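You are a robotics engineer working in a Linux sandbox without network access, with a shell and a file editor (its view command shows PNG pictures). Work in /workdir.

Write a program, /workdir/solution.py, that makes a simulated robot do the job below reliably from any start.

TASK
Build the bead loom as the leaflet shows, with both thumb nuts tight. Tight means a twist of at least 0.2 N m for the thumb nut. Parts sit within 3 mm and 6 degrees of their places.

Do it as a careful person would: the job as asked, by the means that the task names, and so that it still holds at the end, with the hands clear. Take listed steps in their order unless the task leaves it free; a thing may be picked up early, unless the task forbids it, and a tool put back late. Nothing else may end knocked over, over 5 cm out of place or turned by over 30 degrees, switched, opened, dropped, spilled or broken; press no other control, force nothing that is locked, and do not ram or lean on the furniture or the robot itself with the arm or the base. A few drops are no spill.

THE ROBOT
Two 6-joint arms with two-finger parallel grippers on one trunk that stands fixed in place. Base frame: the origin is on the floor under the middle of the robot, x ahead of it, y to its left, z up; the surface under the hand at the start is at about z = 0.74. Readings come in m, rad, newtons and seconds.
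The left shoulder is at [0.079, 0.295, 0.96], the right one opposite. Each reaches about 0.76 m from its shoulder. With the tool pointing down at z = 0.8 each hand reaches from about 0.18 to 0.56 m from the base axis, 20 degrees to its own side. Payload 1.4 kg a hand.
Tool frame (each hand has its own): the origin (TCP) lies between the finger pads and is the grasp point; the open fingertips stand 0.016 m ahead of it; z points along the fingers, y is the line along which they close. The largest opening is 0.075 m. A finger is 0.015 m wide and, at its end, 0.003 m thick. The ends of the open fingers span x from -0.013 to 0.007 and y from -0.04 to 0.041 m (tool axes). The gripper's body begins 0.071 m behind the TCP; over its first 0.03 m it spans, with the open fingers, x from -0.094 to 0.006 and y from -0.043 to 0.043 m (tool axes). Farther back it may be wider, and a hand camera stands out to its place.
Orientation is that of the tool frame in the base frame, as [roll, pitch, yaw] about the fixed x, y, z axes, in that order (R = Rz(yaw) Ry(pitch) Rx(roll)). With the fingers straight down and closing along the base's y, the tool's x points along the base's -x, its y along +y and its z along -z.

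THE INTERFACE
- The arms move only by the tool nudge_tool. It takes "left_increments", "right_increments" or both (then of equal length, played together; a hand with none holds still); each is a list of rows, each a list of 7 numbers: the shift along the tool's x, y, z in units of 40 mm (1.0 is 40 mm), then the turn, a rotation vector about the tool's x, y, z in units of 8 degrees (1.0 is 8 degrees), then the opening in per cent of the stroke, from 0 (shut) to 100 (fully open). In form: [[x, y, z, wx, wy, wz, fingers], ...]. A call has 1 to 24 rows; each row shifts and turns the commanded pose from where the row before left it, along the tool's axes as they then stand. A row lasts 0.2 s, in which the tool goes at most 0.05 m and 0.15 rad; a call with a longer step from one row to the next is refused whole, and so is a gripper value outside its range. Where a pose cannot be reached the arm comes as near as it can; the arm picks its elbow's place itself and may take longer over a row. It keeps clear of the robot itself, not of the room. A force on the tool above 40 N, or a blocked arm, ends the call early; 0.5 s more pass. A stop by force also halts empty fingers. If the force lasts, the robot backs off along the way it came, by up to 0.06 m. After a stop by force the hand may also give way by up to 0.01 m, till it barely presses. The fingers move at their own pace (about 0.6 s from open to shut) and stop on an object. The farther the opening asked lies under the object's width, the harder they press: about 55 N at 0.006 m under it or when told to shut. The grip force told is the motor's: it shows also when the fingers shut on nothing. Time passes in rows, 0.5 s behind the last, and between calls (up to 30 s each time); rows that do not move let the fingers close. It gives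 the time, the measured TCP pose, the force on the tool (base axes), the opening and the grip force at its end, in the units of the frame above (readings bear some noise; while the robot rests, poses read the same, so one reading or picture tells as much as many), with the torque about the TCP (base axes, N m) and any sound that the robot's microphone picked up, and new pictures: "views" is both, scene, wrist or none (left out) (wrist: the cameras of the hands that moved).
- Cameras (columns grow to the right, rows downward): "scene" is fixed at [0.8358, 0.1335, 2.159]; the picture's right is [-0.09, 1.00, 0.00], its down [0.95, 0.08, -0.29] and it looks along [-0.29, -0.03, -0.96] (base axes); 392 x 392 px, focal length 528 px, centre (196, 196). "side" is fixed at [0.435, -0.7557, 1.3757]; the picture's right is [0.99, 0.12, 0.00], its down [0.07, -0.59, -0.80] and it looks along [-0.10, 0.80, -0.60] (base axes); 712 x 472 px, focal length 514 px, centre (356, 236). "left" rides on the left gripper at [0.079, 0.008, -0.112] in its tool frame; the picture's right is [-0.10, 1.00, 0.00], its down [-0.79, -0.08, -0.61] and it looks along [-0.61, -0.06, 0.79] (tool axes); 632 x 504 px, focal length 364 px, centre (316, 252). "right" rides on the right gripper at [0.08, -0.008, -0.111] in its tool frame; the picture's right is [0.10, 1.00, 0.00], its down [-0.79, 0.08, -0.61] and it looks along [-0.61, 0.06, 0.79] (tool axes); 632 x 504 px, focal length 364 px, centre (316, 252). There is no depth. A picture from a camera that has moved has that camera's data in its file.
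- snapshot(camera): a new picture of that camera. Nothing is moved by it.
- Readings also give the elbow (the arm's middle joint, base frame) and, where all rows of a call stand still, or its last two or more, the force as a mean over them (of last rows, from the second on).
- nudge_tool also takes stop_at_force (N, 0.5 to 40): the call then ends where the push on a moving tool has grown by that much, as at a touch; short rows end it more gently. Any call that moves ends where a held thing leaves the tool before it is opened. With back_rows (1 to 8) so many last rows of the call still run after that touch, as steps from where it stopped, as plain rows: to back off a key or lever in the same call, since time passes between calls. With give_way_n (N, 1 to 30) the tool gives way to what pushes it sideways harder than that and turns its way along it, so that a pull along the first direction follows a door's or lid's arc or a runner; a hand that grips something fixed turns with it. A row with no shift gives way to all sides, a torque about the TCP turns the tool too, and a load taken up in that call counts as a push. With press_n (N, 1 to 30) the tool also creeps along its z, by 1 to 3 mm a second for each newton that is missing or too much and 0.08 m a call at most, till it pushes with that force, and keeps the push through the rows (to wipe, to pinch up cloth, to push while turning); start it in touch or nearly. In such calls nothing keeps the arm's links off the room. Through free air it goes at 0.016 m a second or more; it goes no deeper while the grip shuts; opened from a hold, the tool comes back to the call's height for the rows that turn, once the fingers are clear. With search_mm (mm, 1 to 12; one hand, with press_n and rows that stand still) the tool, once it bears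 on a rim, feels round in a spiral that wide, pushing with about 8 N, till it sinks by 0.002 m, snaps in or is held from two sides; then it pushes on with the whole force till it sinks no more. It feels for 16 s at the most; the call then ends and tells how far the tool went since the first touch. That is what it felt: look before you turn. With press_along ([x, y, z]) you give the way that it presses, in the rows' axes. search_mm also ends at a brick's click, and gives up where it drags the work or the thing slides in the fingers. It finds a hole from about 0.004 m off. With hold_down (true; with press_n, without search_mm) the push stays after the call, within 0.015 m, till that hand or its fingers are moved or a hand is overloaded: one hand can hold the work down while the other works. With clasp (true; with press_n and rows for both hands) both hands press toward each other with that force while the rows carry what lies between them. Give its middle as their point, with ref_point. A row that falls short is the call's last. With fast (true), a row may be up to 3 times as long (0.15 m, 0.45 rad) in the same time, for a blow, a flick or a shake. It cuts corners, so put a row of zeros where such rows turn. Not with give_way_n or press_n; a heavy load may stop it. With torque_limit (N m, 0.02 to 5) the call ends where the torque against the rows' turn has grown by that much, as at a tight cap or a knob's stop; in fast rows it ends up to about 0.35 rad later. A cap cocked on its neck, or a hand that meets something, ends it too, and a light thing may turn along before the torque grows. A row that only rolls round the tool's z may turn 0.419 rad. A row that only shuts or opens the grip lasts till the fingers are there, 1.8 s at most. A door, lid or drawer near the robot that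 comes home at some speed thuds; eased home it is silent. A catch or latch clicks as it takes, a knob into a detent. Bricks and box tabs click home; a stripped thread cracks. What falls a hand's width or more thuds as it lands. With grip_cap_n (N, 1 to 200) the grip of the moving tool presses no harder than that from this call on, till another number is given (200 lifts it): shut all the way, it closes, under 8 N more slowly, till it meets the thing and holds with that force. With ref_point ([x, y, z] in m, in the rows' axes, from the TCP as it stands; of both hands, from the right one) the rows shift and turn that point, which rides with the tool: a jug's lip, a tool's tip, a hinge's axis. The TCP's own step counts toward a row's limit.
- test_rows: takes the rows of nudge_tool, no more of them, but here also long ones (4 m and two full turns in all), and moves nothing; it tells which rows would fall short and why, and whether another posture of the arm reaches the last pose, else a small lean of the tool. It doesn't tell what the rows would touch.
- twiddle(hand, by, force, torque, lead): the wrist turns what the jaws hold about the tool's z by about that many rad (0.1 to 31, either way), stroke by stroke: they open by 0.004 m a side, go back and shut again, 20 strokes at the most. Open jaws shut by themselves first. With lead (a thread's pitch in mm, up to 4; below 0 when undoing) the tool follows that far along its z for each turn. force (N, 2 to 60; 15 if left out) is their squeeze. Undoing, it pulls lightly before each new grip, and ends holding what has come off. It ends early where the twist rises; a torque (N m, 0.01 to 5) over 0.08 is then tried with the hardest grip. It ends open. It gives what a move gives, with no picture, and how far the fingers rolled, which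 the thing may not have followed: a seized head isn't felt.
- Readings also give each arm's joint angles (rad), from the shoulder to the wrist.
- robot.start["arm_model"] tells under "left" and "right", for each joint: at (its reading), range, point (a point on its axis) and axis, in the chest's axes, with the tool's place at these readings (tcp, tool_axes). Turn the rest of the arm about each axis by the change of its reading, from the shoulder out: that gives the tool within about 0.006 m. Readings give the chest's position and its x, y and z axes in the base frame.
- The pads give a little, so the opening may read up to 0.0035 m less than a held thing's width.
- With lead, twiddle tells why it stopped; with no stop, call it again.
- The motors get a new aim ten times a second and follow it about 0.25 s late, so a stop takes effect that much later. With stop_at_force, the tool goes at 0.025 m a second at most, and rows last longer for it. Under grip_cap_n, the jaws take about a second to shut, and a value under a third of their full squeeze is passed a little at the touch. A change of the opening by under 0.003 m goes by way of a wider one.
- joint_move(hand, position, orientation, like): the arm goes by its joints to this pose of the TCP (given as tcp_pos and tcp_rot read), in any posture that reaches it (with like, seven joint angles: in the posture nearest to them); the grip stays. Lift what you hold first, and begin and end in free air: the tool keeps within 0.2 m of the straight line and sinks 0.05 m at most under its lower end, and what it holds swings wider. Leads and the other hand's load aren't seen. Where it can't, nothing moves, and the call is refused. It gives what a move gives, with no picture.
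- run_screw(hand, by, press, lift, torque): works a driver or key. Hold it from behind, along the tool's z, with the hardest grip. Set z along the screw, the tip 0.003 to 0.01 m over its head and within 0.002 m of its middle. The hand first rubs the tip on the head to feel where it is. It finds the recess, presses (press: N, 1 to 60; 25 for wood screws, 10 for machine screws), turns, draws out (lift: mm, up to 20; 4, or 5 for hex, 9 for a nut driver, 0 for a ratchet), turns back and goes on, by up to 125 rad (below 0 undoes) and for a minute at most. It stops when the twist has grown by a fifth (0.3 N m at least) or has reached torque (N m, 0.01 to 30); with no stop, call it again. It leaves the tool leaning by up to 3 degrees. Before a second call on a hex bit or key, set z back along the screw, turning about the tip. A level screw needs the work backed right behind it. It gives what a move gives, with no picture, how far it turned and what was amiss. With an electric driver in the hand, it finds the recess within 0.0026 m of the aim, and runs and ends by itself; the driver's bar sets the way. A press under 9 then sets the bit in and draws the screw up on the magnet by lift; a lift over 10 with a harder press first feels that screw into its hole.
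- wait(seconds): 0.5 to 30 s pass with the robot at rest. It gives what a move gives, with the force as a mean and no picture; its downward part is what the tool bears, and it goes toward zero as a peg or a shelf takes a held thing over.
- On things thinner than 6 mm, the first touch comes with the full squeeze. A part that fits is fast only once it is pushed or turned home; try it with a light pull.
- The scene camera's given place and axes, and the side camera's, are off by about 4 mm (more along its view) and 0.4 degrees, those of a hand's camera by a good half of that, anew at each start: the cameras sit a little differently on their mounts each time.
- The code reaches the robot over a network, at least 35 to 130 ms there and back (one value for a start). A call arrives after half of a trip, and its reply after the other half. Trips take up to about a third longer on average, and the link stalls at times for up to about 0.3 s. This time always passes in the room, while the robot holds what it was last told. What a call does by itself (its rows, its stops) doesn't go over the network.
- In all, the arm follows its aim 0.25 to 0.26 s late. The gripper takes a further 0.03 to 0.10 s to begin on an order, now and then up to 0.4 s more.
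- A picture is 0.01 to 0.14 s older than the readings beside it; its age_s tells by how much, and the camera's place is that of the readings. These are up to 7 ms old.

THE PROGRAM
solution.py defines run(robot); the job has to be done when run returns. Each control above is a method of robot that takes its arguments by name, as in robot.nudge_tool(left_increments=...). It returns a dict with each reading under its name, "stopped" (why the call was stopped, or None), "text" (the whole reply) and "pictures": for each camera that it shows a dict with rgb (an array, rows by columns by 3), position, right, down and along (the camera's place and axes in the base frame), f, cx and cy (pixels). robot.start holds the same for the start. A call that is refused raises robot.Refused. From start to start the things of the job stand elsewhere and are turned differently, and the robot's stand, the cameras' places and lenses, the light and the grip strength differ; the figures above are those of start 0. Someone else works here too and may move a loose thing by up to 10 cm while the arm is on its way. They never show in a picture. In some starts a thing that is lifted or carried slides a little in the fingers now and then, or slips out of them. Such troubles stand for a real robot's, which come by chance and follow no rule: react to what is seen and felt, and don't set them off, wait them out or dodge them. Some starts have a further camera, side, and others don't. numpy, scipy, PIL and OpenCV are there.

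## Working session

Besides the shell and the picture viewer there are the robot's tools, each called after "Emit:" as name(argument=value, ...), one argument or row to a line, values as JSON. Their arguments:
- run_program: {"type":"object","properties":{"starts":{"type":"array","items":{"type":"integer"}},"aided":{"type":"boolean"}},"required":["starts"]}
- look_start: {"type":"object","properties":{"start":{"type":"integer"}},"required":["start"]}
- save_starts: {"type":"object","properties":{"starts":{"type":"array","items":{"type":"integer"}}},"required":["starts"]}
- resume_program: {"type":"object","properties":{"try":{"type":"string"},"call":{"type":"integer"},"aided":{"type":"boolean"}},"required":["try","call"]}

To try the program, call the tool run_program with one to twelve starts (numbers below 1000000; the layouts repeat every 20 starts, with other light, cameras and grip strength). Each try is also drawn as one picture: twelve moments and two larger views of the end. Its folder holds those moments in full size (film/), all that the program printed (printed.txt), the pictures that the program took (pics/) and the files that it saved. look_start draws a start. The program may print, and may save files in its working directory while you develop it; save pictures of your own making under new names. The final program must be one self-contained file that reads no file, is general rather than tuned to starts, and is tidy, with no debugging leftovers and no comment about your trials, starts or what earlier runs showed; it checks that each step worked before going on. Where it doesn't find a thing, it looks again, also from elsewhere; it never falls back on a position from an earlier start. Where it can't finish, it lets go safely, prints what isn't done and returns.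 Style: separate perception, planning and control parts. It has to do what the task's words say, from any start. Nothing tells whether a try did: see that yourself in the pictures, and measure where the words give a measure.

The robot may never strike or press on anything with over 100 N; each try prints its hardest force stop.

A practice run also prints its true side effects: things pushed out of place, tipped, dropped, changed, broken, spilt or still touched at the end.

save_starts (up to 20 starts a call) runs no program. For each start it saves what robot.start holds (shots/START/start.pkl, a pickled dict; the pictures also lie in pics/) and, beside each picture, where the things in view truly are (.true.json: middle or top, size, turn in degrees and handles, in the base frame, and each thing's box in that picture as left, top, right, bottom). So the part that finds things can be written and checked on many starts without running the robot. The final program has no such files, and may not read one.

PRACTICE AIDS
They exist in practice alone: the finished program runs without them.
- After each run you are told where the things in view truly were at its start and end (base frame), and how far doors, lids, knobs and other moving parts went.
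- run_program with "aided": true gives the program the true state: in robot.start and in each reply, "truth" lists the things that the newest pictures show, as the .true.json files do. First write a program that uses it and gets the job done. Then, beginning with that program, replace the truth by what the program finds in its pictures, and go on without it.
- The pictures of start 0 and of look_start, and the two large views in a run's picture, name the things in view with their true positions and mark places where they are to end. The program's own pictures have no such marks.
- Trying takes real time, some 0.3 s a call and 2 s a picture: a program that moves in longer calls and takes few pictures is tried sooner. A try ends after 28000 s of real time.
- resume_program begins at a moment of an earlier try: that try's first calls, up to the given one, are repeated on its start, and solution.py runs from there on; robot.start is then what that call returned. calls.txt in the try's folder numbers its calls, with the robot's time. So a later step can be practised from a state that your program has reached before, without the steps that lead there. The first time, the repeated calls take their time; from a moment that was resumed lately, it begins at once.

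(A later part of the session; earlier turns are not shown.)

```bash
cd /workdir; cat src/p2_estimate.py src/p3_view.py
```

```text
# ==================================================================================================
# Perception: one Kalman filter over the arms' errors, the cameras and the parts
# ==================================================================================================

class Filter:
    """The joint covariance of the error terms of all frames."""

    def __init__(self):
        self.frames, self.cov = [], np.zeros((0, 0))

    def add(self, frame, cov):
        self.frames.append(frame)
        self.cov = block_diag(self.cov, cov)
        return slice(len(self.cov) - len(cov), len(self.cov))

    def loosen(self, frame, cov, keep=1.0):
        """Keeps a share of what is known of the frame's own terms and adds this uncertainty."""
        self.cov[frame.slot] *= keep
        self.cov[:, frame.slot] *= keep
        self.cov[frame.slot, frame.slot] += cov

    def update(self, jacobian, information, pull):
        link = self.cov @ jacobian.T
        gain = link @ np.linalg.inv(np.eye(6) + information @ jacobian @ link)
        self.cov -= gain @ information @ link.T
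        self.cov = (self.cov + self.cov.T) / 2
        step = gain @ pull
        for frame in self.frames:
            frame.correct(step[frame.slot])


class Frame:
    """A pose relative to a parent frame (None is the robot's base), with a twist as its error."""

    def __init__(self, estimates, parent, local, cov):
        self.filter, self.parent, self.local = estimates, parent, local
        self.slot = estimates.add(self, cov)

    @property
    def pose(self):
        return self.parent.pose @ self.local if self.parent else self.local

    def jacobian(self):
        """The frame's twist about the base origin for each error term of the filter."""
        result = self.parent.jacobian() if self.parent else np.zeros((6, len(self.filter.cov)))
        result[:, self.slot] += self.own_jacobian()
        return result

    def own_jacobian(self):
        return adjoint(self.pose)

    def correct(self, step):
        self.local = self.local @ from_twist(step)


class Linkage(Frame):
    """An arm's joints, which differ from their readings by offset, sag under weight and backlash."""

    MASSES = [(1, (0, 0, 132), 1.2), (2, (120, 0, 50), 0.9), (3, (20, 0, -50), 0.45), (4, (0, 0, -30), 0.4),
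              (5, (0, 0, -90), 0.7)]

    def __init__(self, estimates, side):
        mount = Frame(estimates, None, SAME, spread(5, 5, 3, 0.1, 0.1, 0.5))
        sigmas = np.r_[[30] * 6, 0, 1, 2.5, 6, 6, 0, [2.5] * 6] / 1000
        super().__init__(estimates, mount, SAME, np.diag(sigmas ** 2))
        self.side = side
        self.terms = np.r_[[0] * 6, 0, 1.3, 3, 7, 7, 0, -2.5, [0] * 5] / 1000
        self.read(np.zeros(6), np.zeros(6))

    def features(self, q, drive):
        links = link_poses(self.side, q)
        twists, torque = joint_twists(self.side, links), np.zeros(6)
        for link, centre, mass in self.MASSES:
            weight = -9.81e-3 * mass * Z
            torque[:link + 1] += (np.r_[weight, np.cross(carry(links[link], centre), weight)] @ twists)[:link + 1]
        return np.hstack([np.eye(6), np.diag(torque), np.diag(drive)])

    def read(self, readings, drive):
        """Takes the motors' angles and the way, from -1 to 1, in which each one is driven."""
        self.readings, self.drive = readings, drive
        self.effects = self.features(readings, drive)
        self.weight = np.diag(self.effects, 6)
        self.correct(0)

    def correct(self, step):
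        self.terms = self.terms + step
        self.links = link_poses(self.side, self.readings + self.effects @ self.terms)
        self.local = self.links[-1]

    def own_jacobian(self):
        return adjoint(self.parent.pose) @ joint_twists(self.side, self.links) @ self.effects

    def true_angles(self, tools):
        return joint_angles(self.side, inverse(self.parent.pose) @ tools)

    def readings_at(self, tool, drive=np.zeros(6)):
        q = self.true_angles(tool)
        return q - self.features(q - self.terms[:6], drive) @ self.terms if np.isfinite(q).all() else q


class Hand(Frame):
    """The true tool frame: the linkage's, plus a small error that changes as the arm moves."""

    WANDER = spread(0.7, 0.7, 0.7, 0.2, 0.2, 0.2)
    FINGERS, PALM, JAWS = {side: finger_shape(side) for side in (1, -1)}, palm_shape(), open_jaws_shape()

    def __init__(self, estimates, name):
        side = SIDES[name]
        super().__init__(estimates, Linkage(estimates, side), SAME, self.WANDER)
        mount = shift(79.5, 7.9 * side, -111.4) @ turn(Z, (90 + 5.6 * side) * DEG) @ turn(X, -37.74 * DEG)
        self.camera = Frame(estimates, self, mount, spread(2.5, 2.5, 3.5, 0.3, 0.3, 0.3))
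        self.name, self.side, self.width = name, side, FULL_OPENING

    def read(self, readings, drive, width):
        keep = 0.9 * np.exp(-norm(readings - self.parent.readings) / 0.4)
        self.local = from_twist(keep * to_twist(self.local))
        self.filter.loosen(self, self.WANDER * (1 - keep ** 2), keep)
        self.parent.read(readings, drive)
        self.width = width

    def readings_at(self, tool, drive=np.zeros(6)):
        """The motor angles at which the tool truly has this pose."""
        return self.parent.readings_at(tool @ inverse(self.local), drive)

    def pose_at(self, readings):
        """The pose that the tool truly has at these motor angles."""
        linkage = self.parent
        q = readings + linkage.features(readings, np.zeros(6)) @ linkage.terms
        return linkage.parent.pose @ tool_pose(self.side, q) @ self.local

    def parts(self):
        """The gripper's shapes with their poses."""
        pose = self.pose
        fingers = [(shape, pose @ shift(y=side * self.width / 2)) for side, shape in self.FINGERS.items()]
        return fingers + [(self.PALM, pose)]


Samples = namedtuple("Samples", "pixels normals outline motion")
Match = namedtuple("Match", "score count twist information pull")


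class View:
    """One picture, in which shapes are fitted to edges."""

    STRONG = 14.0

    def __init__(self, picture, camera):
        self.camera, self.focal = camera, picture["f"]
        self.centre = np.array([picture["cx"], picture["cy"]]) - 0.5
        self.image = cv2.GaussianBlur(picture["rgb"].astype(np.float32), (0, 0), 0.6)
        self.size = np.array(self.image.shape[1::-1])
        self.directions = self.edge_directions()
        self.random = np.random.default_rng(0)

    def edge_directions(self):
        """Cosine and sine of twice the direction of the colour gradient, scaled by its strength."""
        dx, dy = (cv2.Sobel(self.image, -1, *order, scale=0.125) for order in ((1, 0), (0, 1)))
        xx, yy, xy = (np.einsum("ijk,ijk->ij", a, b) for a, b in ((dx, dx), (dy, dy), (dx, dy)))
        doubled = np.dstack([xx - yy, 2 * xy]) / (xx + yy + (self.STRONG / 2) ** 2)[..., None]
        return cv2.GaussianBlur(doubled, (0, 0), 1.5)

    def project(self, points):
        return points[..., :2] / np.maximum(points[..., 2:], 1.0) * self.focal + self.centre

    def inside(self, pixels, border=4):
        return ((pixels > border) & (pixels < self.size - 1 - border)).all(-1)

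    @staticmethod
    def lookup(image, pixels, border=cv2.BORDER_REPLICATE):
        return cv2.remap(image, pixels.astype(np.float32), None, cv2.INTER_LINEAR, borderMode=border)

    @staticmethod
    def hidden(points, solids):
        """Tells for points in the camera's frame whether one of the convex solids is in the way."""
        if not solids or not len(points):
            return np.zeros(len(points), bool)
        planes, starts = np.vstack(solids), np.cumsum([0] + [len(solid) for solid in solids[:-1]])
        slope = points @ planes[:, :3].T + 1e-9
        crossing = -planes[:, 3] / slope
        enters = np.maximum.reduceat(np.where(slope < 0, crossing, 0), starts, axis=1)
        leaves = np.minimum.reduceat(np.where(slope > 0, crossing, 1), starts, axis=1)
        return (np.maximum(enters, 0) < np.minimum(leaves, 1)).any(1)

    def samples(self, shape, pose, others):
        """The visible edge samples of a shape at a pose in the camera's frame."""
        own, tangents, outward = shape.seen_from(inverse(pose)[:3, 3])
        points, rotation = carry(pose, own), pose[:3, :3]
        pixels = self.project(points)
        along = self.project(points + tangents @ rotation.T) - pixels
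        kept = np.flatnonzero(self.inside(pixels) & (norm(along) * points[:, 2] > 0.25 * self.focal))
        kept = kept[::max(1, int(2.0 * pose[2, 3] / (self.focal * shape.step)))]
        back = inverse(pose)
        kept = kept[~self.hidden(points[kept], others + [planes @ back for planes in shape.planes])]
        own, points, pixels = own[kept], points[kept], pixels[kept]
        normals = unit(along[kept, ::-1] * [-1, 1])
        lens = np.zeros((len(kept), 2, 3))
        lens[:, :, :2], lens[:, :, 2] = np.eye(2), -points[:, :2] / points[:, 2:]
        lens = lens @ rotation * (self.focal / points[:, 2, None, None])
        outline = np.sign(np.einsum("ni,nij,nj->n", normals, lens, outward[kept]))
        return Samples(pixels, normals, outline, np.concatenate([lens, np.cross(own[:, None], lens)], axis=2))

    def edges_near(self, samples, radius):
        """Offsets along the normals, and weights, of the three strongest edges by each sample."""
        steps = np.arange(-radius - 1, radius + 1.1, 0.5)
        line = samples.pixels[:, None] + steps[:, None] * samples.normals[:, None]
        across = (samples.normals[:, ::-1] * [-1, 1])[:, None]
        profile = sum(self.lookup(self.image, line + k * across) for k in (-1.3, 0, 1.3)) / 3
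        slope = norm(profile[:, 2:] - profile[:, :-2])
        before, here, after = slope[:, :-2], slope[:, 1:-1], slope[:, 2:]
        peaks = here * ((here > before) & (here >= after))
        best = np.argsort(-peaks, axis=1)[:, :3]
        before, here, after, peaks = (np.take_along_axis(a, best, 1) for a in (before, here, after, peaks))
        fraction = np.clip(0.5 * (before - after) / np.minimum(before - 2 * here + after, -1e-6), -1, 1)
        return steps[2:-2][best] + 0.5 * fraction, np.clip((peaks - 2) / (self.STRONG - 2), 0, 1)

    def guesses(self, samples, prior, count=2):
        """Twists within the prior that lay the samples on edges of like direction, by random search."""
        values, axes = np.linalg.eigh(prior)
        root = axes * np.sqrt(np.maximum(values, 0))
        stride = 1 + len(samples.pixels) // 120
        pixels, normals, motion = samples.pixels[::stride], samples.normals[::stride], samples.motion[::stride] @ root
        doubled = np.c_[normals[:, 0] ** 2 - normals[:, 1] ** 2, 2 * normals.prod(1)]
        reach = np.sqrt((motion ** 2).sum((1, 2)).mean())
        if reach < 2:
            return [np.zeros(6)]

        def merit(draws):
            spots = pixels + (draws @ motion.reshape(-1, 6).T).reshape(len(draws), -1, 2)
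            found = self.lookup(self.directions, spots, cv2.BORDER_CONSTANT)
            return found.reshape(len(draws), -1) @ doubled.ravel() / len(pixels) - 0.004 * (draws ** 2).sum(1)

        draws = self.random.normal(size=(int(np.clip(12 * reach ** 2, 300, 6000)), 6)) * 1.3
        draws[0] = 0
        draws = draws[np.argsort(-merit(draws))[:12]]
        for scatter in (5, 3, 1.5):
            tries = draws[:, None] + self.random.normal(size=(len(draws), 60, 6)) * min(1, scatter / reach)
            tries[:, 0] = draws
            merits = merit(tries.reshape(-1, 6)).reshape(len(draws), -1)
            draws = tries[np.arange(len(draws)), merits.argmax(1)][np.argsort(-merits.max(1))]
        chosen = []
        for draw in draws:
            if all(norm(motion @ (draw - other)).mean() > 3 for other in chosen):
                chosen.append(draw)
        return [root @ draw for draw in chosen[:count]]

    def refine(self, shape, pose, others, prior, twist):
        """Pulls the shape onto the edges. A seventh term takes up outlines that look too wide or narrow."""
        prior, state = block_diag(prior, 0.3 ** 2), np.r_[twist, 0]
        for radius, widths in ((6, (2.5, 2.0, 1.5, 1.2)), (3, (1.2, 0.9, 0.9))):
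            samples = self.samples(shape, pose @ from_twist(state[:6]), others)
            if len(samples.pixels) < 12:
                return None
            offsets, weights = self.edges_near(samples, radius)
            jacobian = np.c_[np.einsum("ni,nij->nj", samples.normals, samples.motion), samples.outline]
            offsets += (jacobian[:, :6] @ state[:6])[:, None]
            for width in widths:
                likely = weights * np.exp(-0.5 * ((offsets - (jacobian @ state)[:, None]) / width) ** 2)
                rows, best = np.arange(len(likely)), likely.argmax(1)
                weight = likely[rows, best] / (likely.sum(1) + 0.05) * weights[rows, best] / width ** 2
                information = jacobian.T @ (jacobian * weight[:, None])
                pull = jacobian.T @ (weight * offsets[rows, best])
                state = prior @ np.linalg.solve(np.eye(7) + information @ prior, pull)
        share = information[:6, 6] / (information[6, 6] + 1 / prior[6, 6])
        return Match(likely.max(1).mean(), len(likely), state[:6],
                     information[:6, :6] - np.outer(share, information[6, :6]), pull[:6] - share * pull[6])

    def match(self, shape, pose, others, prior):
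        """The best fit of a shape near a pose in the camera's frame, or None if too little of it shows."""
        samples = self.samples(shape, pose, others)
        if len(samples.pixels) < 12:
            return None
        matches = [self.refine(shape, pose, others, prior, twist) for twist in self.guesses(samples, prior)]
        return max(filter(None, matches), key=lambda match: match.score, default=None)
```

```bash
cd /workdir; cat src/p4_world.py src/p5_find.py
```

```text
@dataclass(eq=False)
class Kind:
    name: str
    shape: Shape
    axis: np.ndarray = None  # the axis of a round part, about which it looks the same

    def __post_init__(self):
        corners = np.vstack(self.shape.corners)
        self.hull = corners[ConvexHull(corners).vertices]
        self.middle, self.half = (corners.max(0) + corners.min(0)) / 2, np.ptp(corners, axis=0) / 2
        self.radius = norm(corners - self.middle).max()


BASE, STAND, REST = Kind("base", base_shape()), Kind("stand", stand_shape()), Kind("rest", rest_shape())
CHEEK, BAR, LEAFLET = Kind("cheek", cheek_shape()), Kind("bar", bar_shape()), Kind("leaflet", leaflet_shape())
ROLLER, REED, NUT = Kind("roller", roller_shape(), X), Kind("reed", reed_shape(), X), Kind("nut", nut_shape(), Z)
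TEAL, RED = Kind("teal spool", spool_shape(), Z), Kind("red spool", spool_shape(), Z)
TRUNK = Kind("trunk", trunk_shape())


STOCK = [BASE, LEAFLET, REST, REST, STAND, STAND, BAR, BAR, TEAL, RED, NUT, NUT]
CONTENTS = {STAND: [(CHEEK, shift(0, 24, 16)), (CHEEK, shift(0, -24, 16))],
            REST: [(ROLLER, shift(0, 24, 19.7)), (REED, shift(0, -24.4, 20))]}
# The ways in which each part can lie on the table.
STANCES = {CHEEK: [shift(z=5.9) @ turn(X, way * np.pi / 2) for way in (1, -1)],
           ROLLER: [shift(z=11)], REED: [shift(z=6)], BAR: [SAME],
           NUT: [SAME, shift(z=12.9) @ ALONG_X, shift(z=NUT_HEIGHT) @ turn(X, np.pi)],
           TEAL: [SAME, shift(z=17) @ ALONG_X], RED: [SAME, shift(z=17) @ ALONG_X]}


class Body(Frame):
    """A thing on the table, in another thing or in a hand."""

    def __init__(self, estimates, kind):
        super().__init__(estimates, None, SAME, np.zeros((6, 6)))
        self.kind, self.slack = kind, np.zeros((6, 6))
        self.found, self.handled, self.misses = False, False, 0

    @property
    def known(self):
        return self.found and (not isinstance(self.parent, Body) or self.parent.known)

    def put(self, parent, local, cov, slack, axes=SAME):
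        """Sets the pose anew. cov is its uncertainty and slack how it may be moved, both in these axes."""
        convert = adjoint(axes)
        if self.kind.axis is not None:
            convert[3:] -= np.outer(self.kind.axis, self.kind.axis @ convert[3:])
        self.parent, self.local, self.found, self.misses = parent, local, True, 0
        self.slack = convert @ slack @ convert.T
        self.filter.loosen(self, convert @ cov @ convert.T, keep=0)

    def put_on_table(self, pose):
        self.put(None, pose, spread(8, 8, 0.2, 0.05, 0.05, 4), spread(8, 8, 0, 0, 0, 6), level_axes(pose))

    def put_on_things(self, pose):
        self.put(None, pose, spread(8, 8, 6, 8, 8, 4), spread(5, 5, 3, 4, 4, 5), level_axes(pose))

    def lose(self):
        """Forgets where the body is, but for a hint where to look first."""
        self.local, self.parent, self.found = self.pose, None, False


class World:
    """All that is known about the hands and the things, kept up to date from pictures."""

    GOOD_FIT, SURE_FIT = 0.45, 0.58

    def __init__(self):
        self.filter = Filter()
        self.hands = {name: Hand(self.filter, name) for name in SIDES}
        self.bodies = []
        for kind in STOCK:
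            holder = self.add(kind)
            for part, local in CONTENTS.get(kind, []):
                self.add(part).put(holder, local, spread(1, 1, 0.5, 1, 1, 1), spread(3, 3, 3, 3, 3, 3))
        self.base, self.borders = self.bodies[0], None

    def add(self, kind):
        self.bodies.append(Body(self.filter, kind))
        return self.bodies[-1]

    def missing(self):
        return [body for body in self.bodies if not body.found]

    def held(self, hand):
        return [body for body in self.bodies if body.parent is hand]

    def in_hands(self):
        return [body for body in self.bodies if isinstance(body.parent, Hand)]

    def mark_borders(self):
        """Takes the ground that the things span as the part of the table that is sure to be there."""
        corners = np.vstack([carry(body.pose, body.kind.hull) for body in self.bodies if body.known])
        self.borders = ConvexHull(corners[:, :2]).equations

    def overhang(self, points):
        """How far points lie outside the borders."""
        return (points[..., :2] @ self.borders[:, :2].T + self.borders[:, 2]).max(-1)

    def clearance(self, poses, points, without=()):
        """For each pose, how far points that ride with it stay from the table and the things."""
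        points = points @ poses[:, :3, :3].transpose(0, 2, 1) + poses[:, None, :3, 3]
        gaps = np.minimum(points[..., 2] - TABLE + 7, 30) * (points[..., 2] > TABLE + 0.3)
        things = [(body.kind, body.pose) for body in self.bodies if body.known and body not in without]
        for kind, pose in things + [(TRUNK, SAME)]:
            local, solids = carry(inverse(pose), points), kind.shape.planes
            near = (np.abs(local - kind.middle) < kind.half + 30).all(-1)
            planes, starts = np.vstack(solids), np.cumsum([0] + [len(solid) for solid in solids[:-1]])
            distances = np.maximum.reduceat(local[near] @ planes[:, :3].T + planes[:, 3], starts, axis=1)
            gaps[near] = np.minimum(gaps[near], distances.min(1, initial=30))
        return gaps.min(1)

    def solids(self, view, pose, kind, without=()):
        """The convex solids, in the camera's frame, that may hide a thing of this kind at this pose."""
        back = inverse(view.camera.pose)
        target, shapes = carry(back @ pose, kind.middle), []
        for body in self.bodies:
            if body.known and body not in without:
                middle = carry(back @ body.pose, body.kind.middle)
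                nearest = target * np.clip(middle @ target / (target @ target), 0, 1)
                if norm(middle - nearest) < body.kind.radius + kind.radius:
                    shapes.append((body.kind.shape, body.pose))
        if view.camera.parent:
            shapes += view.camera.parent.parts()
        return [planes @ inverse(back @ place) for shape, place in shapes for planes in shape.planes]

    def relation(self, view, frame):
        """A frame's pose as the camera sees it, the Jacobian of its twist and that twist's covariance."""
        jacobian = adjoint(inverse(frame.pose)) @ (frame.jacobian() - view.camera.jacobian())
        return inverse(view.camera.pose) @ frame.pose, jacobian, jacobian @ self.filter.cov @ jacobian.T

    def absorb(self, view, frame, match, doubt):
        """Updates the filter with a match whose twist is, beyond its noise, uncertain by doubt."""
        soften = np.linalg.inv(np.eye(6) + match.information @ doubt)
        self.filter.update(self.relation(view, frame)[1], soften @ match.information, soften @ match.pull)

    def track(self, view, body, loose=True):
        """Fits a body near where it is expected. Returns the match, or None if it is out of sight.

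        A loose body may also have been moved a little.
        """
        shape, others = body.kind.shape, self.solids(view, body.pose, body.kind, [body])
        pose, _, prior = self.relation(view, body)
        pixel = norm(pose[:3, 3]) / view.focal
        doubt = spread(*[0.4 * pixel] * 3, *[0.25 * pixel / body.kind.radius / DEG] * 3)
        ray = pose[:3, 3] @ pose[:3, :3] * 0.6 * pixel / body.kind.radius
        doubt[:3, :3] += np.outer(ray, ray)
        match = view.match(shape, pose, others, prior + doubt)
        if loose and match and match.score < 0.85:
            moved = view.match(shape, pose, others, prior + doubt + body.slack)
            if moved and moved.score > max(match.score + 0.08, self.GOOD_FIT + 0.08):
                self.filter.loosen(body, body.slack)
                match = moved
        if not match or match.score < self.GOOD_FIT:
            return match
        jump = norm(match.twist[:3]) + norm(match.twist[3:]) * body.kind.radius
        if jump > 8:
            self.absorb(view, body, match, doubt + spread(*[jump / 30] * 3, *[jump / 30 / body.kind.radius / DEG] * 3))
            pose, _, prior = self.relation(view, body)
            match = view.match(shape, pose, others, prior + 4 * doubt)
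        if match:
            self.absorb(view, body, match, doubt)
        return match

    def observe(self, view, first=()):
        """Tracks all known bodies in a picture, the named and the large ones first. Returns their matches.

        A thing on the table that twice fails to show where it should is taken to have been moved.
        """
        bodies = [*first] + sorted((body for body in self.bodies if body not in first), key=lambda body: -body.kind.radius)
        matches = {body: self.track(view, body, body in first or not body.parent) for body in bodies if body.known}
        for body, match in matches.items():
            if match and match.score > self.SURE_FIT:
                body.misses = 0
            elif match and match.score < 0.33 and match.count > 60 and not body.parent:
                body.misses += norm(body.pose[:3, 3] - view.camera.pose[:3, 3]) < 480
                if body.misses > 1:
                    body.lose()
        return matches

    def take(self, body, hand):
        """Hands a body to the fingers that have shut on it."""
        local, body.handled = inverse(hand.pose) @ body.pose, True
        body.put(hand, local, spread(1.2, 1.2, 1.0, 1.5, 2, 1.5), spread(4, 0.3, 4, 1, 8, 1), inverse(local))

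    def seat(self, body, holder, local):
        """Records that a body sits in another, with a little play."""
        body.put(holder, local, spread(0.4, 0.4, 0.3, 1, 0.5, 1), spread(2, 2, 3, 3, 3, 3))

    def calibrate(self, view):
        """Finds how the camera sits on its hand from the outline of the open fingers."""
        hand = view.camera.parent
        pose, _, prior = self.relation(view, hand)
        match = view.match(hand.JAWS, pose, [], prior)
        if match and match.score > 0.7:
            self.absorb(view, hand, match, spread(0.5, 0.3, 0.7, 2, 2, 2))
        return match


# ==================================================================================================
# Perception: finding things whose place is not known
# ==================================================================================================

Sighting = namedtuple("Sighting", "score pose")


def paints(view):
    """Masks of what differs from the table, judged against the colour of the wood nearby."""
    image = view.image + 2
    red, green, blue = image.transpose(2, 0, 1)
    bright = red + green + blue
    wood = (red > 1.3 * blue) & (green > 0.66 * red) & (green < 1.02 * red) & (bright > 0.6 * np.percentile(bright, 85))
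    colour = np.median(image[wood] if wood.any() else image.reshape(-1, 3), axis=0)
    wood &= norm(image / bright[..., None] - colour / colour.sum()) < 0.06
    coarse = cv2.resize(np.dstack([image * wood[..., None], wood]), None, fx=1 / 8, fy=1 / 8, interpolation=cv2.INTER_AREA)
    coarse = cv2.GaussianBlur(coarse, (0, 0), 5) + 0.02 * np.r_[colour, 1].astype(np.float32)
    relative = image / cv2.resize(coarse[..., :3] / coarse[..., 3:], tuple(view.size))
    red, green, blue = relative.transpose(2, 0, 1)
    return {"odd": norm(relative - 1) > 0.27, "dark": green < 0.7, "white": (blue > 1.2 * red) & (green > 0.7),
            "teal": green > 1.5 * red, "red": red > 1.8 * green, "warm": red > 0.9 * green}


def silhouette(view, shapes):
    """The mask of the pixels that shapes cover at their poses."""
    mask, back = np.zeros(view.image.shape[:2], np.uint8), inverse(view.camera.pose)
    for shape, pose in shapes:
        for corners in (carry(back @ pose, corners) for corners in shape.corners):
            if (corners[:, 2] > 1).all():
                outline = np.clip(view.project(corners), -5000, 5000).round().astype(np.int32)
                cv2.fillConvexPoly(mask, cv2.convexHull(outline), 1)
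    return mask


class Search:
    """Finds things in a picture: footprints vote for likely places, and the edge fit decides."""

    TABLE_X, TABLE_Y, SMALL_X, NEAR = (170, 900), (-720, 720), 800, 570
    LOOKS = {BASE: {"dark": 0.4}, STAND: {"dark": 0.2}, REST: {"dark": 0.5}, BAR: {"dark": 0.7},
             LEAFLET: {"white": 0.4}, TEAL: {"teal": 0.06, "white": 0.15}, RED: {"red": 0.06, "white": 0.15},
             NUT: {"odd": 0.5}, ROLLER: {"dark": 0.4, "warm": 0.6}, REED: {"odd": 0.4}, CHEEK: {"warm": 0.6}}

    def __init__(self, world, view):
        self.world, self.view, self.paints = world, view, paints(view)
        self.back = inverse(view.camera.pose)

    def unexplained(self):
        shapes = [(body.kind.shape, body.pose) for body in self.world.bodies if body.known]
        shapes += self.view.camera.parent.parts() if self.view.camera.parent else []
        return cv2.dilate(silhouette(self.view, shapes), np.ones((5, 5))) == 0

    def votes(self, evidence, points):
        pixels = self.view.project(points)
        columns, rows = np.moveaxis(np.clip(pixels + 1.5, 0, self.view.size + 1).astype(int), -1, 0)
        return evidence[rows, columns]

    def likely_poses(self, kind, free, count=3):
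        """Poses in which the thing's footprint covers odd pixels with the table around it, and their spacing."""
        leaning = kind is LEAFLET
        evidence = np.pad(np.where(self.paints["white" if leaning else "odd"], 1, -1).astype(np.float32) * free, 1)
        face, corners = (LEAFLET_BOARD, [(0, -209, 0), (297, 209, 0)]) if leaning else (SAME, kind.hull)
        middle, half = (np.max(corners, 0) + np.min(corners, 0)) / 2, np.ptp(corners, axis=0) / 2 * [1, 1, 0]
        pitch, grid = float(np.clip(half[:2].min() / 4, 3, 14)), np.mgrid[-1:1:5j, -1:1:5j, 0:1].reshape(3, -1).T
        inner, ring = 0.7 * half * grid, (half + 7 + pitch) * grid[np.abs(grid).max(1) == 1]
        weights = np.r_[[1 / len(inner)] * len(inner), [-0.7 / len(ring)] * len(ring)].astype(np.float32)
        probes = carry(face, middle + np.vstack([inner, ring]))
        spots = np.mgrid[slice(*self.TABLE_X, pitch), slice(*self.TABLE_Y, pitch), TABLE:TABLE + 1].reshape(3, -1).T
        seen = carry(self.back, spots + probes.mean(0))
        near = (kind is BASE) | (norm(seen) < self.NEAR) & (spots[:, 0] < self.SMALL_X)
        spots = spots[leaning | near & (self.votes(evidence, seen) > 0)]
        seen = carry(self.back, spots)[:, None].astype(np.float32)
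        headings = range(-60, 61, 5) if leaning else range(0, 180, 180 if abs(half[0] - half[1]) < 1 else 10)
        turns = [turn(Z, heading * DEG) for heading in headings]
        votes = np.array([self.votes(evidence, seen + np.float32(probes @ (self.back @ turned)[:3, :3].T)) @ weights
                          for turned in turns])
        best, poses = votes.max(0), []
        while len(poses) < count and best.max(initial=0) > (1.37 if kind is BAR else 0.9):
            index = best.argmax()
            poses.append(shift(*spots[index]) @ turns[votes[:, index].argmax()])
            best[norm(spots - spots[index]) < norm(half)] = 0
        return poses, pitch

    def looks_right(self, kind, shape, pose, free):
        covered = (silhouette(self.view, [(shape, pose)]) > 0) & free
        return covered.sum() > 40 and all(self.paints[paint][covered].mean() > share
                                          for paint, share in self.LOOKS[kind].items())

    def fit(self, kind, shape, poses, reach):
        """The edge fits of a shape that lies on the table near each of these poses."""
        others = self.world.solids(self.view, poses[0], kind)
        for pose in poses:
            level = adjoint(level_axes(pose))
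            prior = level @ spread(reach, reach, 1, 0.3, 0.3, 6) @ level.T
            match = self.view.match(shape, self.back @ pose, others, prior)
            if match and match.count > min(3 * kind.radius, 100):
                x, y, _, _, _, angle = np.linalg.solve(level, match.twist)
                yield Sighting(match.score, pose_of(turn(Z, angle)[:3, :3] @ pose[:3, :3], pose[:3, 3] + (x, y, 0)))

    def sightings(self, body):
        """Places that look like the body, with all that sits in it, standing on the table."""
        kind, shape, free = body.kind, Shape(body.kind.shape.step), self.unexplained()
        shape.join(kind.shape, SAME)
        for part in self.world.held(body):
            shape.join(part.kind.shape, part.local)
        poses, pitch = self.likely_poses(kind, free)
        for pose in poses:
            if kind is BASE and pose[:3, 0] @ body.pose[:3, 0] < 0:
                pose = pose @ turn(Z, np.pi)
            if self.looks_right(kind, shape, pose, free):
                turned = [pose @ turn(Z, heading * DEG) for heading in range(0, 360, 15 if kind in CONTENTS else 360)]
                for sighting in self.fit(kind, shape, turned, 1.3 * pitch):
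                    if sighting.score > 0.73 and self.looks_right(kind, shape, sighting.pose, free):
                        yield sighting

    def discover(self, bodies):
        """Puts those of the missing bodies that stand on the table in the picture into the world."""
        for body in bodies:
            sightings = self.sightings(body) if body.kind in STOCK else []
            sighting = max(sightings, key=lambda sighting: sighting.score, default=None)
            if sighting:
                body.put_on_table(sighting.pose)
                self.world.track(self.view, body)


class Sweep(Search):
    """Finds a fallen part, on the table or on other things, by the edges that nothing else explains."""

    TILE, PITCH, NEAR, LEVELS = 100, 4, 430, (0, 8, 16, 28, 44, 62)

    def __init__(self, world, view):
        super().__init__(world, view)
        self.things = [body for body in world.bodies if body.known]
        screens = [(body.kind.shape, body.pose) for body in self.things if body.kind is LEAFLET]
        self.free = cv2.dilate(silhouette(view, screens + view.camera.parent.parts()), np.ones((5, 5))) == 0
        self.fresh = self.free.astype(np.float32)
        for body in self.things:
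            for pixel in self.samples(body.kind, body.pose, [body]).pixels:
                cv2.circle(self.fresh, pixel.round().astype(int).tolist(), 3, 0, -1)
        self.field = cv2.GaussianBlur(view.directions * self.fresh[..., None], (0, 0), 2)

    def samples(self, kind, pose, without=()):
        return self.view.samples(kind.shape, self.back @ pose, self.world.solids(self.view, pose, kind, without))

    def tiles(self, kind):
        """The middles of squares in sight, at each level at which something there could bear the part."""
        tops = np.vstack([[(0, 0, TABLE)]] + [carry(body.pose, body.kind.shape.edges[:, 0])
                                              for body in self.things if body.kind is not LEAFLET])
        for x, y in itertools.product(range(*self.TABLE_X, self.TILE), range(*self.TABLE_Y, self.TILE)):
            seen = carry(self.back, (x, y, TABLE))
            if 0 < seen[2] and norm(seen) < self.NEAR and self.view.inside(self.view.project(seen), -50):
                top = tops[norm(tops[:, :2] - (x, y)) < 0.7 * self.TILE + kind.radius, 2].max(initial=TABLE)
                yield from (shift(x, y, TABLE + level) for level in self.LEVELS if TABLE + level < top + 5)

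    def best_shift(self, kind, pose):
        """The pose, shifted within its tile to where its edges meet most fresh ones, with that merit."""
        points, tangents, _ = kind.shape.seen_from(inverse(self.back @ pose)[:3, 3])
        chosen = np.linspace(0, len(points) - 1, 48).astype(int)
        starts, ends = (carry(self.back @ pose, p[chosen]) for p in (points, points + tangents))
        along = unit(self.view.project(ends) - self.view.project(starts))
        doubled = np.c_[along[:, 1] ** 2 - along[:, 0] ** 2, -2 * along.prod(1)]
        span = slice(-self.TILE / 2, self.TILE / 2, self.PITCH)
        offsets = np.mgrid[span, span, 0:1].reshape(3, -1).T
        pixels = self.view.project(np.float32(starts) + np.float32(offsets @ self.back[:3, :3].T)[:, None])
        merits = self.view.lookup(self.field, pixels, cv2.BORDER_CONSTANT).reshape(len(offsets), -1) @ doubled.ravel()
        return Sighting(merits.max(), shift(*offsets[merits.argmax()]) @ pose)

    def fallen_sightings(self, kind):
        """Poses that look like a part of this kind, each with whether it lies flat on the table."""
        guesses = []
        for stance in STANCES[kind] + [SAME] * (kind is CHEEK):
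            spin = 360 if kind is CHEEK else 1 if kind.axis is Z and stance[2, 2] ** 2 > 0.5 else 180 + 180 * (kind is NUT)
            headings = np.arange(0, spin, 450 / kind.radius)
            found = [(self.best_shift(kind, tile @ turn(Z, heading * DEG) @ stance), tile[2, 3] == TABLE)
                     for tile in self.tiles(kind) for heading in headings]
            for flat in (True, False):
                guesses += sorted((item for item in found if item[1] == flat), key=lambda item: -item[0].score)[:6]
        for guess, flat in guesses:
            level = adjoint(level_axes(guess.pose))
            prior = level @ (spread(4, 4, 0.5, 0.3, 0.3, 5) if flat else spread(4, 4, 6, 12, 12, 5)) @ level.T
            pose, others = guess.pose, self.world.solids(self.view, guess.pose, kind)
            for share in (1, 0.3):
                match = self.view.match(kind.shape, self.back @ pose, others, share * prior)
                pose = pose @ from_twist(match.twist) if match else pose
            pixels = self.samples(kind, pose).pixels
            borne = self.world.clearance(pose[None], np.vstack([kind.hull, kind.shape.rods[:, :3]]))[0] < 14
            if match and borne and len(pixels) > 40 and self.looks_right(kind, kind.shape, pose, self.free):
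                fresh = self.view.lookup(self.fresh, pixels[None]).mean()
                yield Sighting(match.score * min(1, fresh / 0.7) - 0.04 * (not flat), pose), flat

    def spot(self, body):
        """Puts a missing part into the world if the picture shows it. Tells whether it does."""
        sighting, flat = max(self.fallen_sightings(body.kind), key=lambda item: item[0].score, default=(None, None))
        if sighting and sighting.score > 0.6:
            (body.put_on_table if flat else body.put_on_things)(sighting.pose)
            self.world.track(self.view, body)
        return body.found
```

```bash
cd /workdir; cat src/p6_plan.py
```

```text
# ==================================================================================================
# Planning: where the parts go, how they are grasped and along which way they are carried
# ==================================================================================================

Seat = namedtuple("Seat", "kind local depth")  # a pose on the base, and the height over it of the first touch
Grasp = namedtuple("Grasp", "tool width depth cost")  # the tool's pose on the part, and the height that frees it
Plan = namedtuple("Plan", "cost hand body grasp gap key")  # gap is the room by each finger; key names the plan
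Stage = namedtuple("Stage", "cost plan pose")  # a way to take a part, and a pose to put it down in
Rake = namedtuple("Rake", "cost hand body tool pull")

NUT_OPENING, NUT_LIFT, THREAD = 37.0, 19.0, 6.3
TILTS, BACK_TILTS = (0, 10, 20, 30, 38, 45, 51), (-15, -27, -35)
# Places from which the left hand surveys the table: x, y, z, heading and tilt.
LOOKOUTS = [(340, 130, 1010, -10, 15), (250, 110, 990, -25, 6), (380, 70, 980, -55, 15),
            (420, 200, 990, -20, 28), (420, 430, 995, 12, 25), (275, 440, 1000, 20, 6), (285, 390, 990, -55, 5)]
MORE_LOOKOUTS = [(270, 500, 990, 55, 8), (440, 470, 960, 35, 25), (450, 300, 970, 0, 30), (300, 300, 970, -20, 4),
                 (440, 130, 960, -25, 30), (400, 100, 950, -45, 15), (260, 60, 950, -45, 4)]


def parking_pose(side):
    return shift(230, 500 * side, 1000) @ aim(45 * side, 6)


def lookouts(hand, places):
    return [shift(x, hand.side * y, z) @ aim(hand.side * heading, tilt) for x, y, z, heading, tilt in places]


def off_centre(tool, point):
    """A measure of how badly the camera of a tool at this pose sees a point past the fingers."""
    sight = carry(inverse(tool), point) - CAMERA_PLACE
    return np.arccos(unit(sight) @ unit(np.array([-0.3, 0, 1]))) + norm(sight) / 800


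def close_views(world, point, count=3):
    """Hands and tool poses that show a point well, each from another side."""
    target, views = CAMERA_PLACE + 280 * unit(np.array([-0.35, 0, 1])), []
    angles = np.array(list(itertools.product(range(-120, 121, 20), (0, 12, 24, 36, 48))))
    tools = np.array([shift(*point) @ aim(heading, tilt) @ shift(*-target) for heading, tilt in angles])
    costs = (angles[:, 1] / 25) ** 2 + np.maximum(26 - world.clearance(tools, gripper_points(FULL_OPENING)), 0)
    costs = np.array([costs + strain(hand, tools) for hand in world.hands.values()])
    while len(views) < count and costs.min() < 12:
        row, column = np.unravel_index(costs.argmin(), costs.shape)
        views.append((list(world.hands.values())[row], tools[column]))
        costs[:, np.abs(angles[:, 0] - angles[column, 0]) < 50] = np.inf
    return views


def seats(base_pose):
    """The places of all parts in the order of the leaflet; far cheeks come before near ones."""
    left = np.sign(base_pose[1, 0]) or 1
    far = np.sign(base_pose[0, 1]) or 1
    ends, across = (left, -left), turn(Z, np.pi / 2)

    def at(end, x, y, z):
        return shift(end * x, y, BASE_TOP + z) @ turn(Z, np.pi * (end < 0))

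    return ([Seat(CHEEK, at(end, MORTISE_X, row * MORTISE_Y, 0.4), 12.5) for end in ends for row in (far, -far)]
            + [Seat(BAR, at(end, STUD_X, 0, 12.9) @ across, 22.5) for end in ends]
            + [Seat(NUT, at(end, STUD_X, 0, 22.7 + THREAD), 7.0) for end in ends]
            + [Seat(ROLLER, at(end, MORTISE_X + 21.1, 0, 34.2) @ across, 25.0) for end in ends]
            + [Seat(REED, at(end, MORTISE_X - 15, 0, 61.3) @ across, 17.0) for end in ends]
            + [Seat(kind, at(end, PEG_X, 0, 0.5), 31.5) for kind, end in zip((TEAL, RED), ends)])


def is_seated(world, body, seat):
    """Tells whether a part is within 3 mm and 6 degrees of its seat; a nut may be anywhere on the thread."""
    kind, local = body.kind, inverse(world.base.pose @ seat.local) @ body.pose
    offset, axis = carry(local, kind.middle) - kind.middle, X if kind.axis is None else kind.axis
    offset[2] -= np.clip(offset[2], -THREAD, 0) * (kind is NUT)
    cosine = axis @ local[:3, :3] @ axis
    cosine = min(cosine if kind in (CHEEK, NUT) else abs(cosine), local[2, 2] if kind.axis is None else 1)
    return norm(offset) < 3 and cosine > np.cos(6 * DEG)


def grasp_at(point, heading, tilt, width, top, cost=0.0):
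    """The fingertips reach down to this point of a part whose top is at that height."""
    tips = 8 * np.cos(tilt * DEG) + 6.5 * abs(np.sin(tilt * DEG))
    tool = shift(*point) @ turn(Z, heading * DEG) @ shift(z=tips) @ aim(0, tilt) @ shift(-0.5, 0, -8)
    return Grasp(tool, width, top - point[2], cost + ((tilt - 15) / 25) ** 2)


def fallen_grasps(stance, point, level, headings, width, top, tilts=TILTS + BACK_TILTS):
    """Grasps on a part that lies in this stance, with the fingertips at that level by one of its points."""
    grasps = [grasp_at((*carry(stance, point)[:2], level), heading, tilt, width, top)
              for heading in headings for tilt in tilts]
    return [grasp._replace(tool=inverse(stance) @ grasp.tool, cost=2 + grasp.cost / 4) for grasp in grasps]


def rod_grasps(radius):
    return [grasp_at((x, 0, z), 0, tilt, 2 * radius, radius, abs(x) / 20 + (z > -5))
            for x in (-22, -10, 0, 10) for z in (-8, -4) for tilt in TILTS]


GRASPS = {
    BASE: [grasp_at((0, 7 * np.sin(tilt * DEG), 22), 90, tilt, 2 * PEG_X + 7, PEG_TOP) for tilt in TILTS],
    CHEEK: [grasp_at((-15, 0, 52), heading, tilt, 30, 72) for heading in (90, -90) for tilt in TILTS]
    + [grasp_at((-12, 0, 42), heading, tilt, 12, 72, 1.5) for heading in (0, 180) for tilt in TILTS]
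    + [grasp for stance in STANCES[CHEEK] for grasp in fallen_grasps(stance, (-15, 0, 62), 2, (90, -90), 30, 12)],
    BAR: [grasp_at((x, 0, 2), 0, tilt, 22, BAR_HEIGHT, abs(x) / 30) for x in (-22, -14, -7, 0, 7) for tilt in TILTS],
    ROLLER: rod_grasps(11),
    REED: rod_grasps(6),
    NUT: [grasp_at((0, 0, 2.5), 0, tilt, 26, NUT_HEIGHT) for tilt in TILTS]
    + fallen_grasps(STANCES[NUT][1], (0, 0, 8), 6, (0, 180), 26, 26)
    + fallen_grasps(STANCES[NUT][2], (0, 0, 8), 2, (0,), 26, NUT_HEIGHT, (38, 45)),
    TEAL: [grasp_at((0, 0, 17), 0, tilt, 34, 36) for tilt in TILTS + (57,)]
    + fallen_grasps(STANCES[TEAL][1], (0, 0, 20), 9, (0, 180), 34, 34),
}
GRASPS[RED] = GRASPS[TEAL]


def symmetries(kind):
    """The turns that leave a part looking the same, and what each costs in a grasp."""
    count = 1 if kind is CHEEK else 24 if kind.axis is Z else 2
    rolls = (0, 15, -15, 30, -30, 45, -45) if kind.axis is X else (0,)
    flips = [SAME, shift(*2 * kind.middle) @ turn(X, np.pi)] if kind in (TEAL, RED) else [SAME]
    choices = list(itertools.product(flips, range(count), rolls))
    turns = np.array([flip @ turn(Z, 2 * np.pi * k / count) @ turn(X, roll * DEG) for flip, k, roll in choices])
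    return turns, np.array([(roll / 20) ** 2 for _, _, roll in choices])


def upward(tool):
    """The steepest direction in which open fingers leave a part without brushing it."""
    return unit(Z - tool[:3, 1] * tool[2, 1])


def gripper_points(opening):
    """Points on the fingers, the palm and the camera, in the tool's frame."""
    points = []
    for z in (16, 12, 8, 3, -2, -8, -15, -22, -30, -38, -46, -54, -62):
        low, thick = (np.interp(-z, -FINGER[:, 0], column) for column in FINGER.T[1:])
        for x in np.linspace(low, FINGER_BACK, 3 + int(-low / 9)):
            points += [(x, side * (opening / 2 + y), z) for side in (1, -1) for y in (0, thick)]
    points += itertools.product(*(np.linspace(*span, count) for span, count in zip(PALM, (7, 7, 2))))
    points += [(x, y, z) for x, z in CAMERA_OUTLINE for y in np.linspace(-28, 28, 6)]
    return np.array(points, float)


def crowding(gaps):
    return np.where(gaps > 1, (np.maximum(9 - gaps, 0) / 3) ** 2, np.inf)


def strain(hand, tools):
    """How awkward each tool pose is for the arm; infinite where it is out of reach."""
    q = hand.parent.true_angles(tools) - hand.parent.terms[:6]
    margin = np.minimum(q - JOINT_LOW, JOINT_HIGH - q).min(-1)
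    bend = q[..., 2] - np.arctan2(FOREARM[1], FOREARM[0])
    cost = (np.maximum(0.9 - bend, 0) / 0.3) ** 2 + (np.maximum(0.4 - margin, 0) / 0.15) ** 2
    cost += 0.1 * q[..., 5] ** 2 + 2 * (q[..., 4] - np.pi / 2) ** 2
    return np.where((margin > 0.08) & (bend > 0.22), cost, np.inf)


def pose_costs(hand, tools, rise):
    return (strain(hand, tools) + strain(hand, shift(z=rise) @ tools)) / 2


def grasp_costs(world, kind, poses, tool, opening, rise, without):
    """For each hand, and each of these poses of a part, the cost of having the tool at that pose on it."""
    tools, target = poses @ tool, carry(inverse(tool), kind.middle)
    reach = np.array([pose_costs(hand, tools, rise) for hand in world.hands.values()])
    usable = np.isfinite(reach).any(0)
    if usable.any():
        hidden = world.clearance(tools[usable], np.linspace(CAMERA_PLACE, target, 24)[:-3], without) < 0
        reach[:, usable] += crowding(world.clearance(tools[usable], gripper_points(opening), without)) + 1.5 * hidden
    return reach


def cheapest(plans):
    return min((plan for plan in plans if plan.cost < np.inf), key=lambda plan: plan.cost, default=None)


def pick_plans(world, body):
    """For each hand and grasp, the best way to take a part where it is.

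    Where the fingers find no room, their tips may wedge in between the part and what it lies against.
    """
    turns, extra = symmetries(body.kind)
    plans, without = {}, [body] * (body.kind is not BASE)
    for gap, penalty in ((8, 0), (5, 1.5), (2.5, 6), (-2, 15)):
        if gap < 5 and any(plan.cost < penalty for plan in plans.values()):
            break
        for index, grasp in enumerate(GRASPS[body.kind]):
            opening, rise = grasp.width + 2 * gap, grasp.depth + 22
            costs = grasp_costs(world, body.kind, body.pose @ turns, grasp.tool, opening, rise, without)
            for hand, row in zip(world.hands.values(), costs + extra + penalty + grasp.cost):
                if row.min() < plans.get((hand, index), (np.inf,))[0]:
                    turned = grasp._replace(tool=turns[row.argmin()] @ grasp.tool)
                    plans[hand, index] = Plan(row.min(), hand, body, turned, max(gap, 2.5), (body, hand, index))
    return plans


def place_costs(world, seat, without):
    """For each hand and grasp, the cost of putting a part into a seat."""
    turns, extra = symmetries(seat.kind)
    poses, result = world.base.pose @ seat.local @ turns, {}
    for index, grasp in enumerate(GRASPS[seat.kind]):
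        costs = grasp_costs(world, seat.kind, poses, grasp.tool, grasp.width + 6, seat.depth + 20, without)
        result.update({(hand, index): row.min() for hand, row in zip(world.hands.values(), costs + 2 * extra)})
    return result


def choose_pick(world, bodies, open_seats, setbacks):
    """Shares like parts out among their seats. Returns the part for the first seat, and its plan or None.

    setbacks holds an extra cost for the plans that have been tried.
    """
    picks = [pick_plans(world, body) for body in bodies]
    table = [[cheapest(plan._replace(cost=plan.cost + places[key] + setbacks[plan.key]) for key, plan in plans.items())
              for plans in picks] for places in (place_costs(world, seat, bodies) for seat in open_seats)]
    costs = np.array([[min(plan.cost, 60) if plan else 60 for plan in row] for row in table])
    chosen = linear_sum_assignment(costs * np.linspace(1.05, 1, len(costs))[:, None])[1][0]
    return bodies[chosen], table[0][chosen] if costs[0, chosen] < 60 else None


def choose_place(world, body, seat):
    """The best of the like poses on the base for a part in a hand, or None."""
    hand, (turns, extra) = body.parent, symmetries(body.kind)
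    tools = world.base.pose @ seat.local @ turns @ inverse(body.local)
    costs = pose_costs(hand, tools, seat.depth + 20) + 4 * tools[:, 2, 1] ** 2 / 0.1
    costs += crowding(np.maximum(world.clearance(tools, gripper_points(hand.width + 6), [body]), 1.1))
    sight = np.linspace(CAMERA_PLACE, carry(body.local, body.kind.middle), 24)[:-3]
    costs += 1.5 * (world.clearance(tools, sight, [body]) < 0)
    return seat.local @ turns[costs.argmin()] if np.isfinite(costs.min()) else None


def free_spots(world, body, count=4):
    """Places on the table, well apart and in easy reach, with room to put a part down."""
    spots = np.mgrid[300:561:20, -460:461:20, TABLE:TABLE + 1].reshape(3, -1).T
    ring = np.array([(*point, 6) for radius in (10, 30, 50, 70, 90) for point in circle(radius, radius // 3)])
    poses = np.array([shift(*spot) for spot in spots])
    room = sum(world.clearance(poses, ring[norm(ring[:, :2]) < radius], [body]) > 8 for radius in (35, 55, 75, 95))
    merits = 100 * room - np.abs(spots[:, 0] - 430) - np.abs(np.abs(spots[:, 1]) - 150) / 4
    merits, chosen = merits * (world.overhang(spots) < -body.kind.radius / 2 - 15), []
    while len(chosen) < count and merits.max() > body.kind.radius * 2:
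        chosen.append(spots[merits.argmax()])
        merits[norm(spots - chosen[-1]) < 130] = 0
    return chosen


def choose_stage(world, body, plans, seat):
    """The best of these ways to hold a part for laying it down so that it can be taken to a seat, or None."""
    kind, (turns, extra), hands = body.kind, symmetries(body.kind), list(world.hands.values())
    poses = np.array([shift(*spot) @ turn(Z, heading * DEG) @ stance @ turns for spot in free_spots(world, body)
                      for stance in STANCES[kind]
                      for heading in range(0, 360, 360 if kind.axis is Z and stance[2, 2] ** 2 > 0.5 else 30)])
    if not len(poses):
        return None

    def costs(grasp):
        found = grasp_costs(world, kind, poses.reshape(-1, 4, 4), grasp.tool, grasp.width + 12, 30, [body])
        return dict(zip(hands, found.reshape(2, *poses.shape[:2]) + extra))

    onward, places, stages = np.full(len(poses), 40.0), place_costs(world, seat, [body]) if seat else {}, []
    for index, grasp in enumerate(GRASPS[kind]):
        if any(places.get((hand, index), np.inf) < np.inf for hand in hands):
            for hand, table in costs(grasp).items():
                onward = np.minimum(onward, table.min(1) + grasp.cost + places[hand, index])
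    for plan in sorted(plans, key=lambda plan: plan.cost)[:20]:
        table = plan.cost + costs(plan.grasp)[plan.hand] + onward[:, None]
        stages.append(Stage(table.min(), plan, poses.reshape(-1, 4, 4)[table.argmin()]))
    return cheapest(stages)


def remoteness(base_pose):
    """How far the farthest cheek's place is from the shoulder nearer to it."""
    towers = carry(base_pose, [(110 * end, MORTISE_Y * row, 0) for end in (1, -1) for row in (1, -1)])
    return np.min([norm((towers - shoulder(side))[:, :2]) for side in (1, -1)], axis=0).max()


def choose_drag(world):
    """A grasp on the pegs, and a pose in better reach to which the base can slide, or None."""
    base, without = world.base, [world.base] + world.held(world.base)
    outline = base.kind.shape.edges[:, 0]
    outline, goals = outline[outline[:, 2] == 0][::3] + 6 * Z, []
    for x, y, angle in itertools.product(range(-160, 1, 20), range(-100, 101, 20), range(-90, 91, 10)):
        goal = shift(x, y) @ base.pose @ turn(Z, angle * DEG)
        cost = max(remoteness(goal), 540) + 50 * goal[0, 0] ** 2 + 0.1 * separation(base.pose, goal, 100)
        if remoteness(goal) < remoteness(base.pose) - 15 and world.overhang(carry(goal, outline)).max() < 25:
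            goals.append((cost, goal))
    plans = pick_plans(world, base).values()
    for _, goal in sorted(goals, key=lambda item: item[0]):
        path = np.array(between(base.pose, goal, 8))
        if world.clearance(path[-1:], outline, without)[0] > 12 and world.clearance(path, outline, without).min() > 10:
            plan = cheapest(plan._replace(cost=plan.cost + strain(plan.hand, path @ plan.grasp.tool).max()) for plan in plans)
            if plan:
                return plan, goal
    return None


def choose_rake(world, body):
    """The best way for shut fingers to reach over a low part's far edge and draw it nearer, or None."""
    corners, points, rakes = carry(body.pose, body.kind.hull), gripper_points(0), []
    sides, top = ConvexHull(corners[:, :2]).equations, corners[:, 2].max()
    leans = list(itertools.product(range(20, 56, 5), (0, 45, -45, 70, -70, 90, -90)))
    ends = (0,) if body.kind.axis is Z else (-30, 30)
    for hand, end, veer in itertools.product(world.hands.values(), ends, (0, 15, -15, 30, -30)):
        spot = carry(body.pose, body.kind.middle + end * X)
        x, y, _ = spot - shoulder(hand.side)
        heading = turn(Z, np.arctan2(y, x) + veer * DEG)
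        way = heading[:3, 0]
        edge = np.min(-(sides @ [*spot[:2], 1]) / np.maximum(sides[:, :2] @ way[:2], 1e-6))
        tip, tools = np.r_[spot[:2], top - 7] + (edge + 6) * way, []
        for lean, roll in leans:
            tool = heading @ turn(Y, -lean * DEG) @ turn(Z, roll * DEG) @ DOWN
            tools.append(shift(*tip - min(carry(tool, points[points[:, 2] > 15]), key=lambda point: point[2])) @ tool)
        tools = np.array(tools)
        costs = pose_costs(hand, tools, 22) + (veer / 30) ** 2 + (np.array(leans)[:, 0] / 30) ** 2
        costs += crowding(world.clearance(tools, points, [body]))
        for length in (25, 45, 65):
            moved = shift(*-length * way)
            if world.clearance(moved[None], corners + 3 * Z, [body])[0] < 4 or world.overhang(carry(moved, spot)) > 10:
                break
            costs += crowding(world.clearance(moved @ tools, points, [body])) / 2
            rakes.append(Rake(costs.min() - length / 10, hand, body, tools[costs.argmin()], -length * way))
    return cheapest(rakes)


def nut_tool(axis, heading, tilt):
    """The tool's pose on a nut that is anywhere on the thread over this seat."""
    return axis @ grasp_at((0, 0, 4.5), heading, tilt, 26, NUT_HEIGHT).tool


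def choose_strokes(world, nut, axis):
    """The hand, the tilt and the run of headings for the best clockwise stroke on a nut, or None.

    The fingers are shut during a stroke, open at its ends, and lifted on their way back.
    """
    headings, strokes = np.arange(540, -1, -5), []
    for tilt in (0, 10, 15, 20, 25, 30, 35):
        tools = np.array([nut_tool(axis, heading, tilt) for heading in headings])
        shut, wide, lifted = (world.clearance(shift(z=lift) @ tools, gripper_points(opening), [nut])
                              for opening, lift in ((26, 0), (NUT_OPENING, 0), (NUT_OPENING, NUT_LIFT)))
        for hand in world.hands.values():
            costs = pose_costs(hand, tools, NUT_LIFT + 5)
            usable = (shut > 3.5) & (lifted > 6) & (costs < 4)
            for first, last in itertools.combinations(np.flatnonzero(usable & (wide > 4.5)), 2):
                run = slice(first, last + 1)
                if 8 < last - first < 37 and usable[run].all():
                    room = min(shut[run].min(), wide[first], wide[last], 7)
                    strokes.append((min(last - first, 32) - 4 * costs[run].mean() + 3 * room, hand, tilt, headings[run]))
    return max(strokes, key=lambda stroke: stroke[0])[1:] if strokes else None


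def eased(count):
    """Fractions of a way, one a row, that start and end slowly."""
    fractions = np.arange(1, count + 1) / count
    return fractions - 0.11 * np.sin(2 * np.pi * fractions)


def within_reach(hand, tool):
    """The pose, drawn toward the shoulder as far as the arm needs."""
    inward = unit((shoulder(hand.side) - tool[:3, 3]) * [1, 1, 0])
    tools = np.array([shift(*inward * step) @ tool for step in np.arange(0, 200, 2)])
    return tools[np.isfinite(strain(hand, tools)).argmax()]


def between(first, last, count):
    """Poses along the straight way from one pose to another, the first left out."""
    twist = to_twist(inverse(first) @ last)
    return [first @ from_twist(twist * k / count) for k in range(1, count + 1)]


def route(world, hand, goal):
    """Joint readings, one set a row, that lead up, across at the lowest safe height and down to the goal."""
    held = world.held(hand)
    points = np.vstack([gripper_points(hand.width)] + [carry(body.local, body.kind.hull) for body in held])
    best = None
    for height in np.arange(55, 260, 25):
        tops = [shift(z=max(0, TABLE + height - carry(pose, points)[:, 2].min())) @ pose for pose in (hand.pose, goal)]
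        up, down = ([hand.readings_at(within_reach(hand, pose))
                     for pose in [end] + between(end, top, int(np.ceil((top - end)[2, 3] / 25)))]
                    for end, top in zip((hand.pose, goal), tops))
        across = up[-1] + (down[-1] - up[-1]) * eased(1 + int(np.abs(down[-1] - up[-1]).max() / 0.075))[:, None]
        tools = np.array([hand.pose_at(q) for q in [up[-1], *across]])
        gap = world.clearance(tools, points, held).min()
        if best is None or gap > best[0] + 3:
            best = gap, np.array([*up[1:], *across, *down[-2::-1]])
        if gap >= 25:
            break
    return best[1]
```

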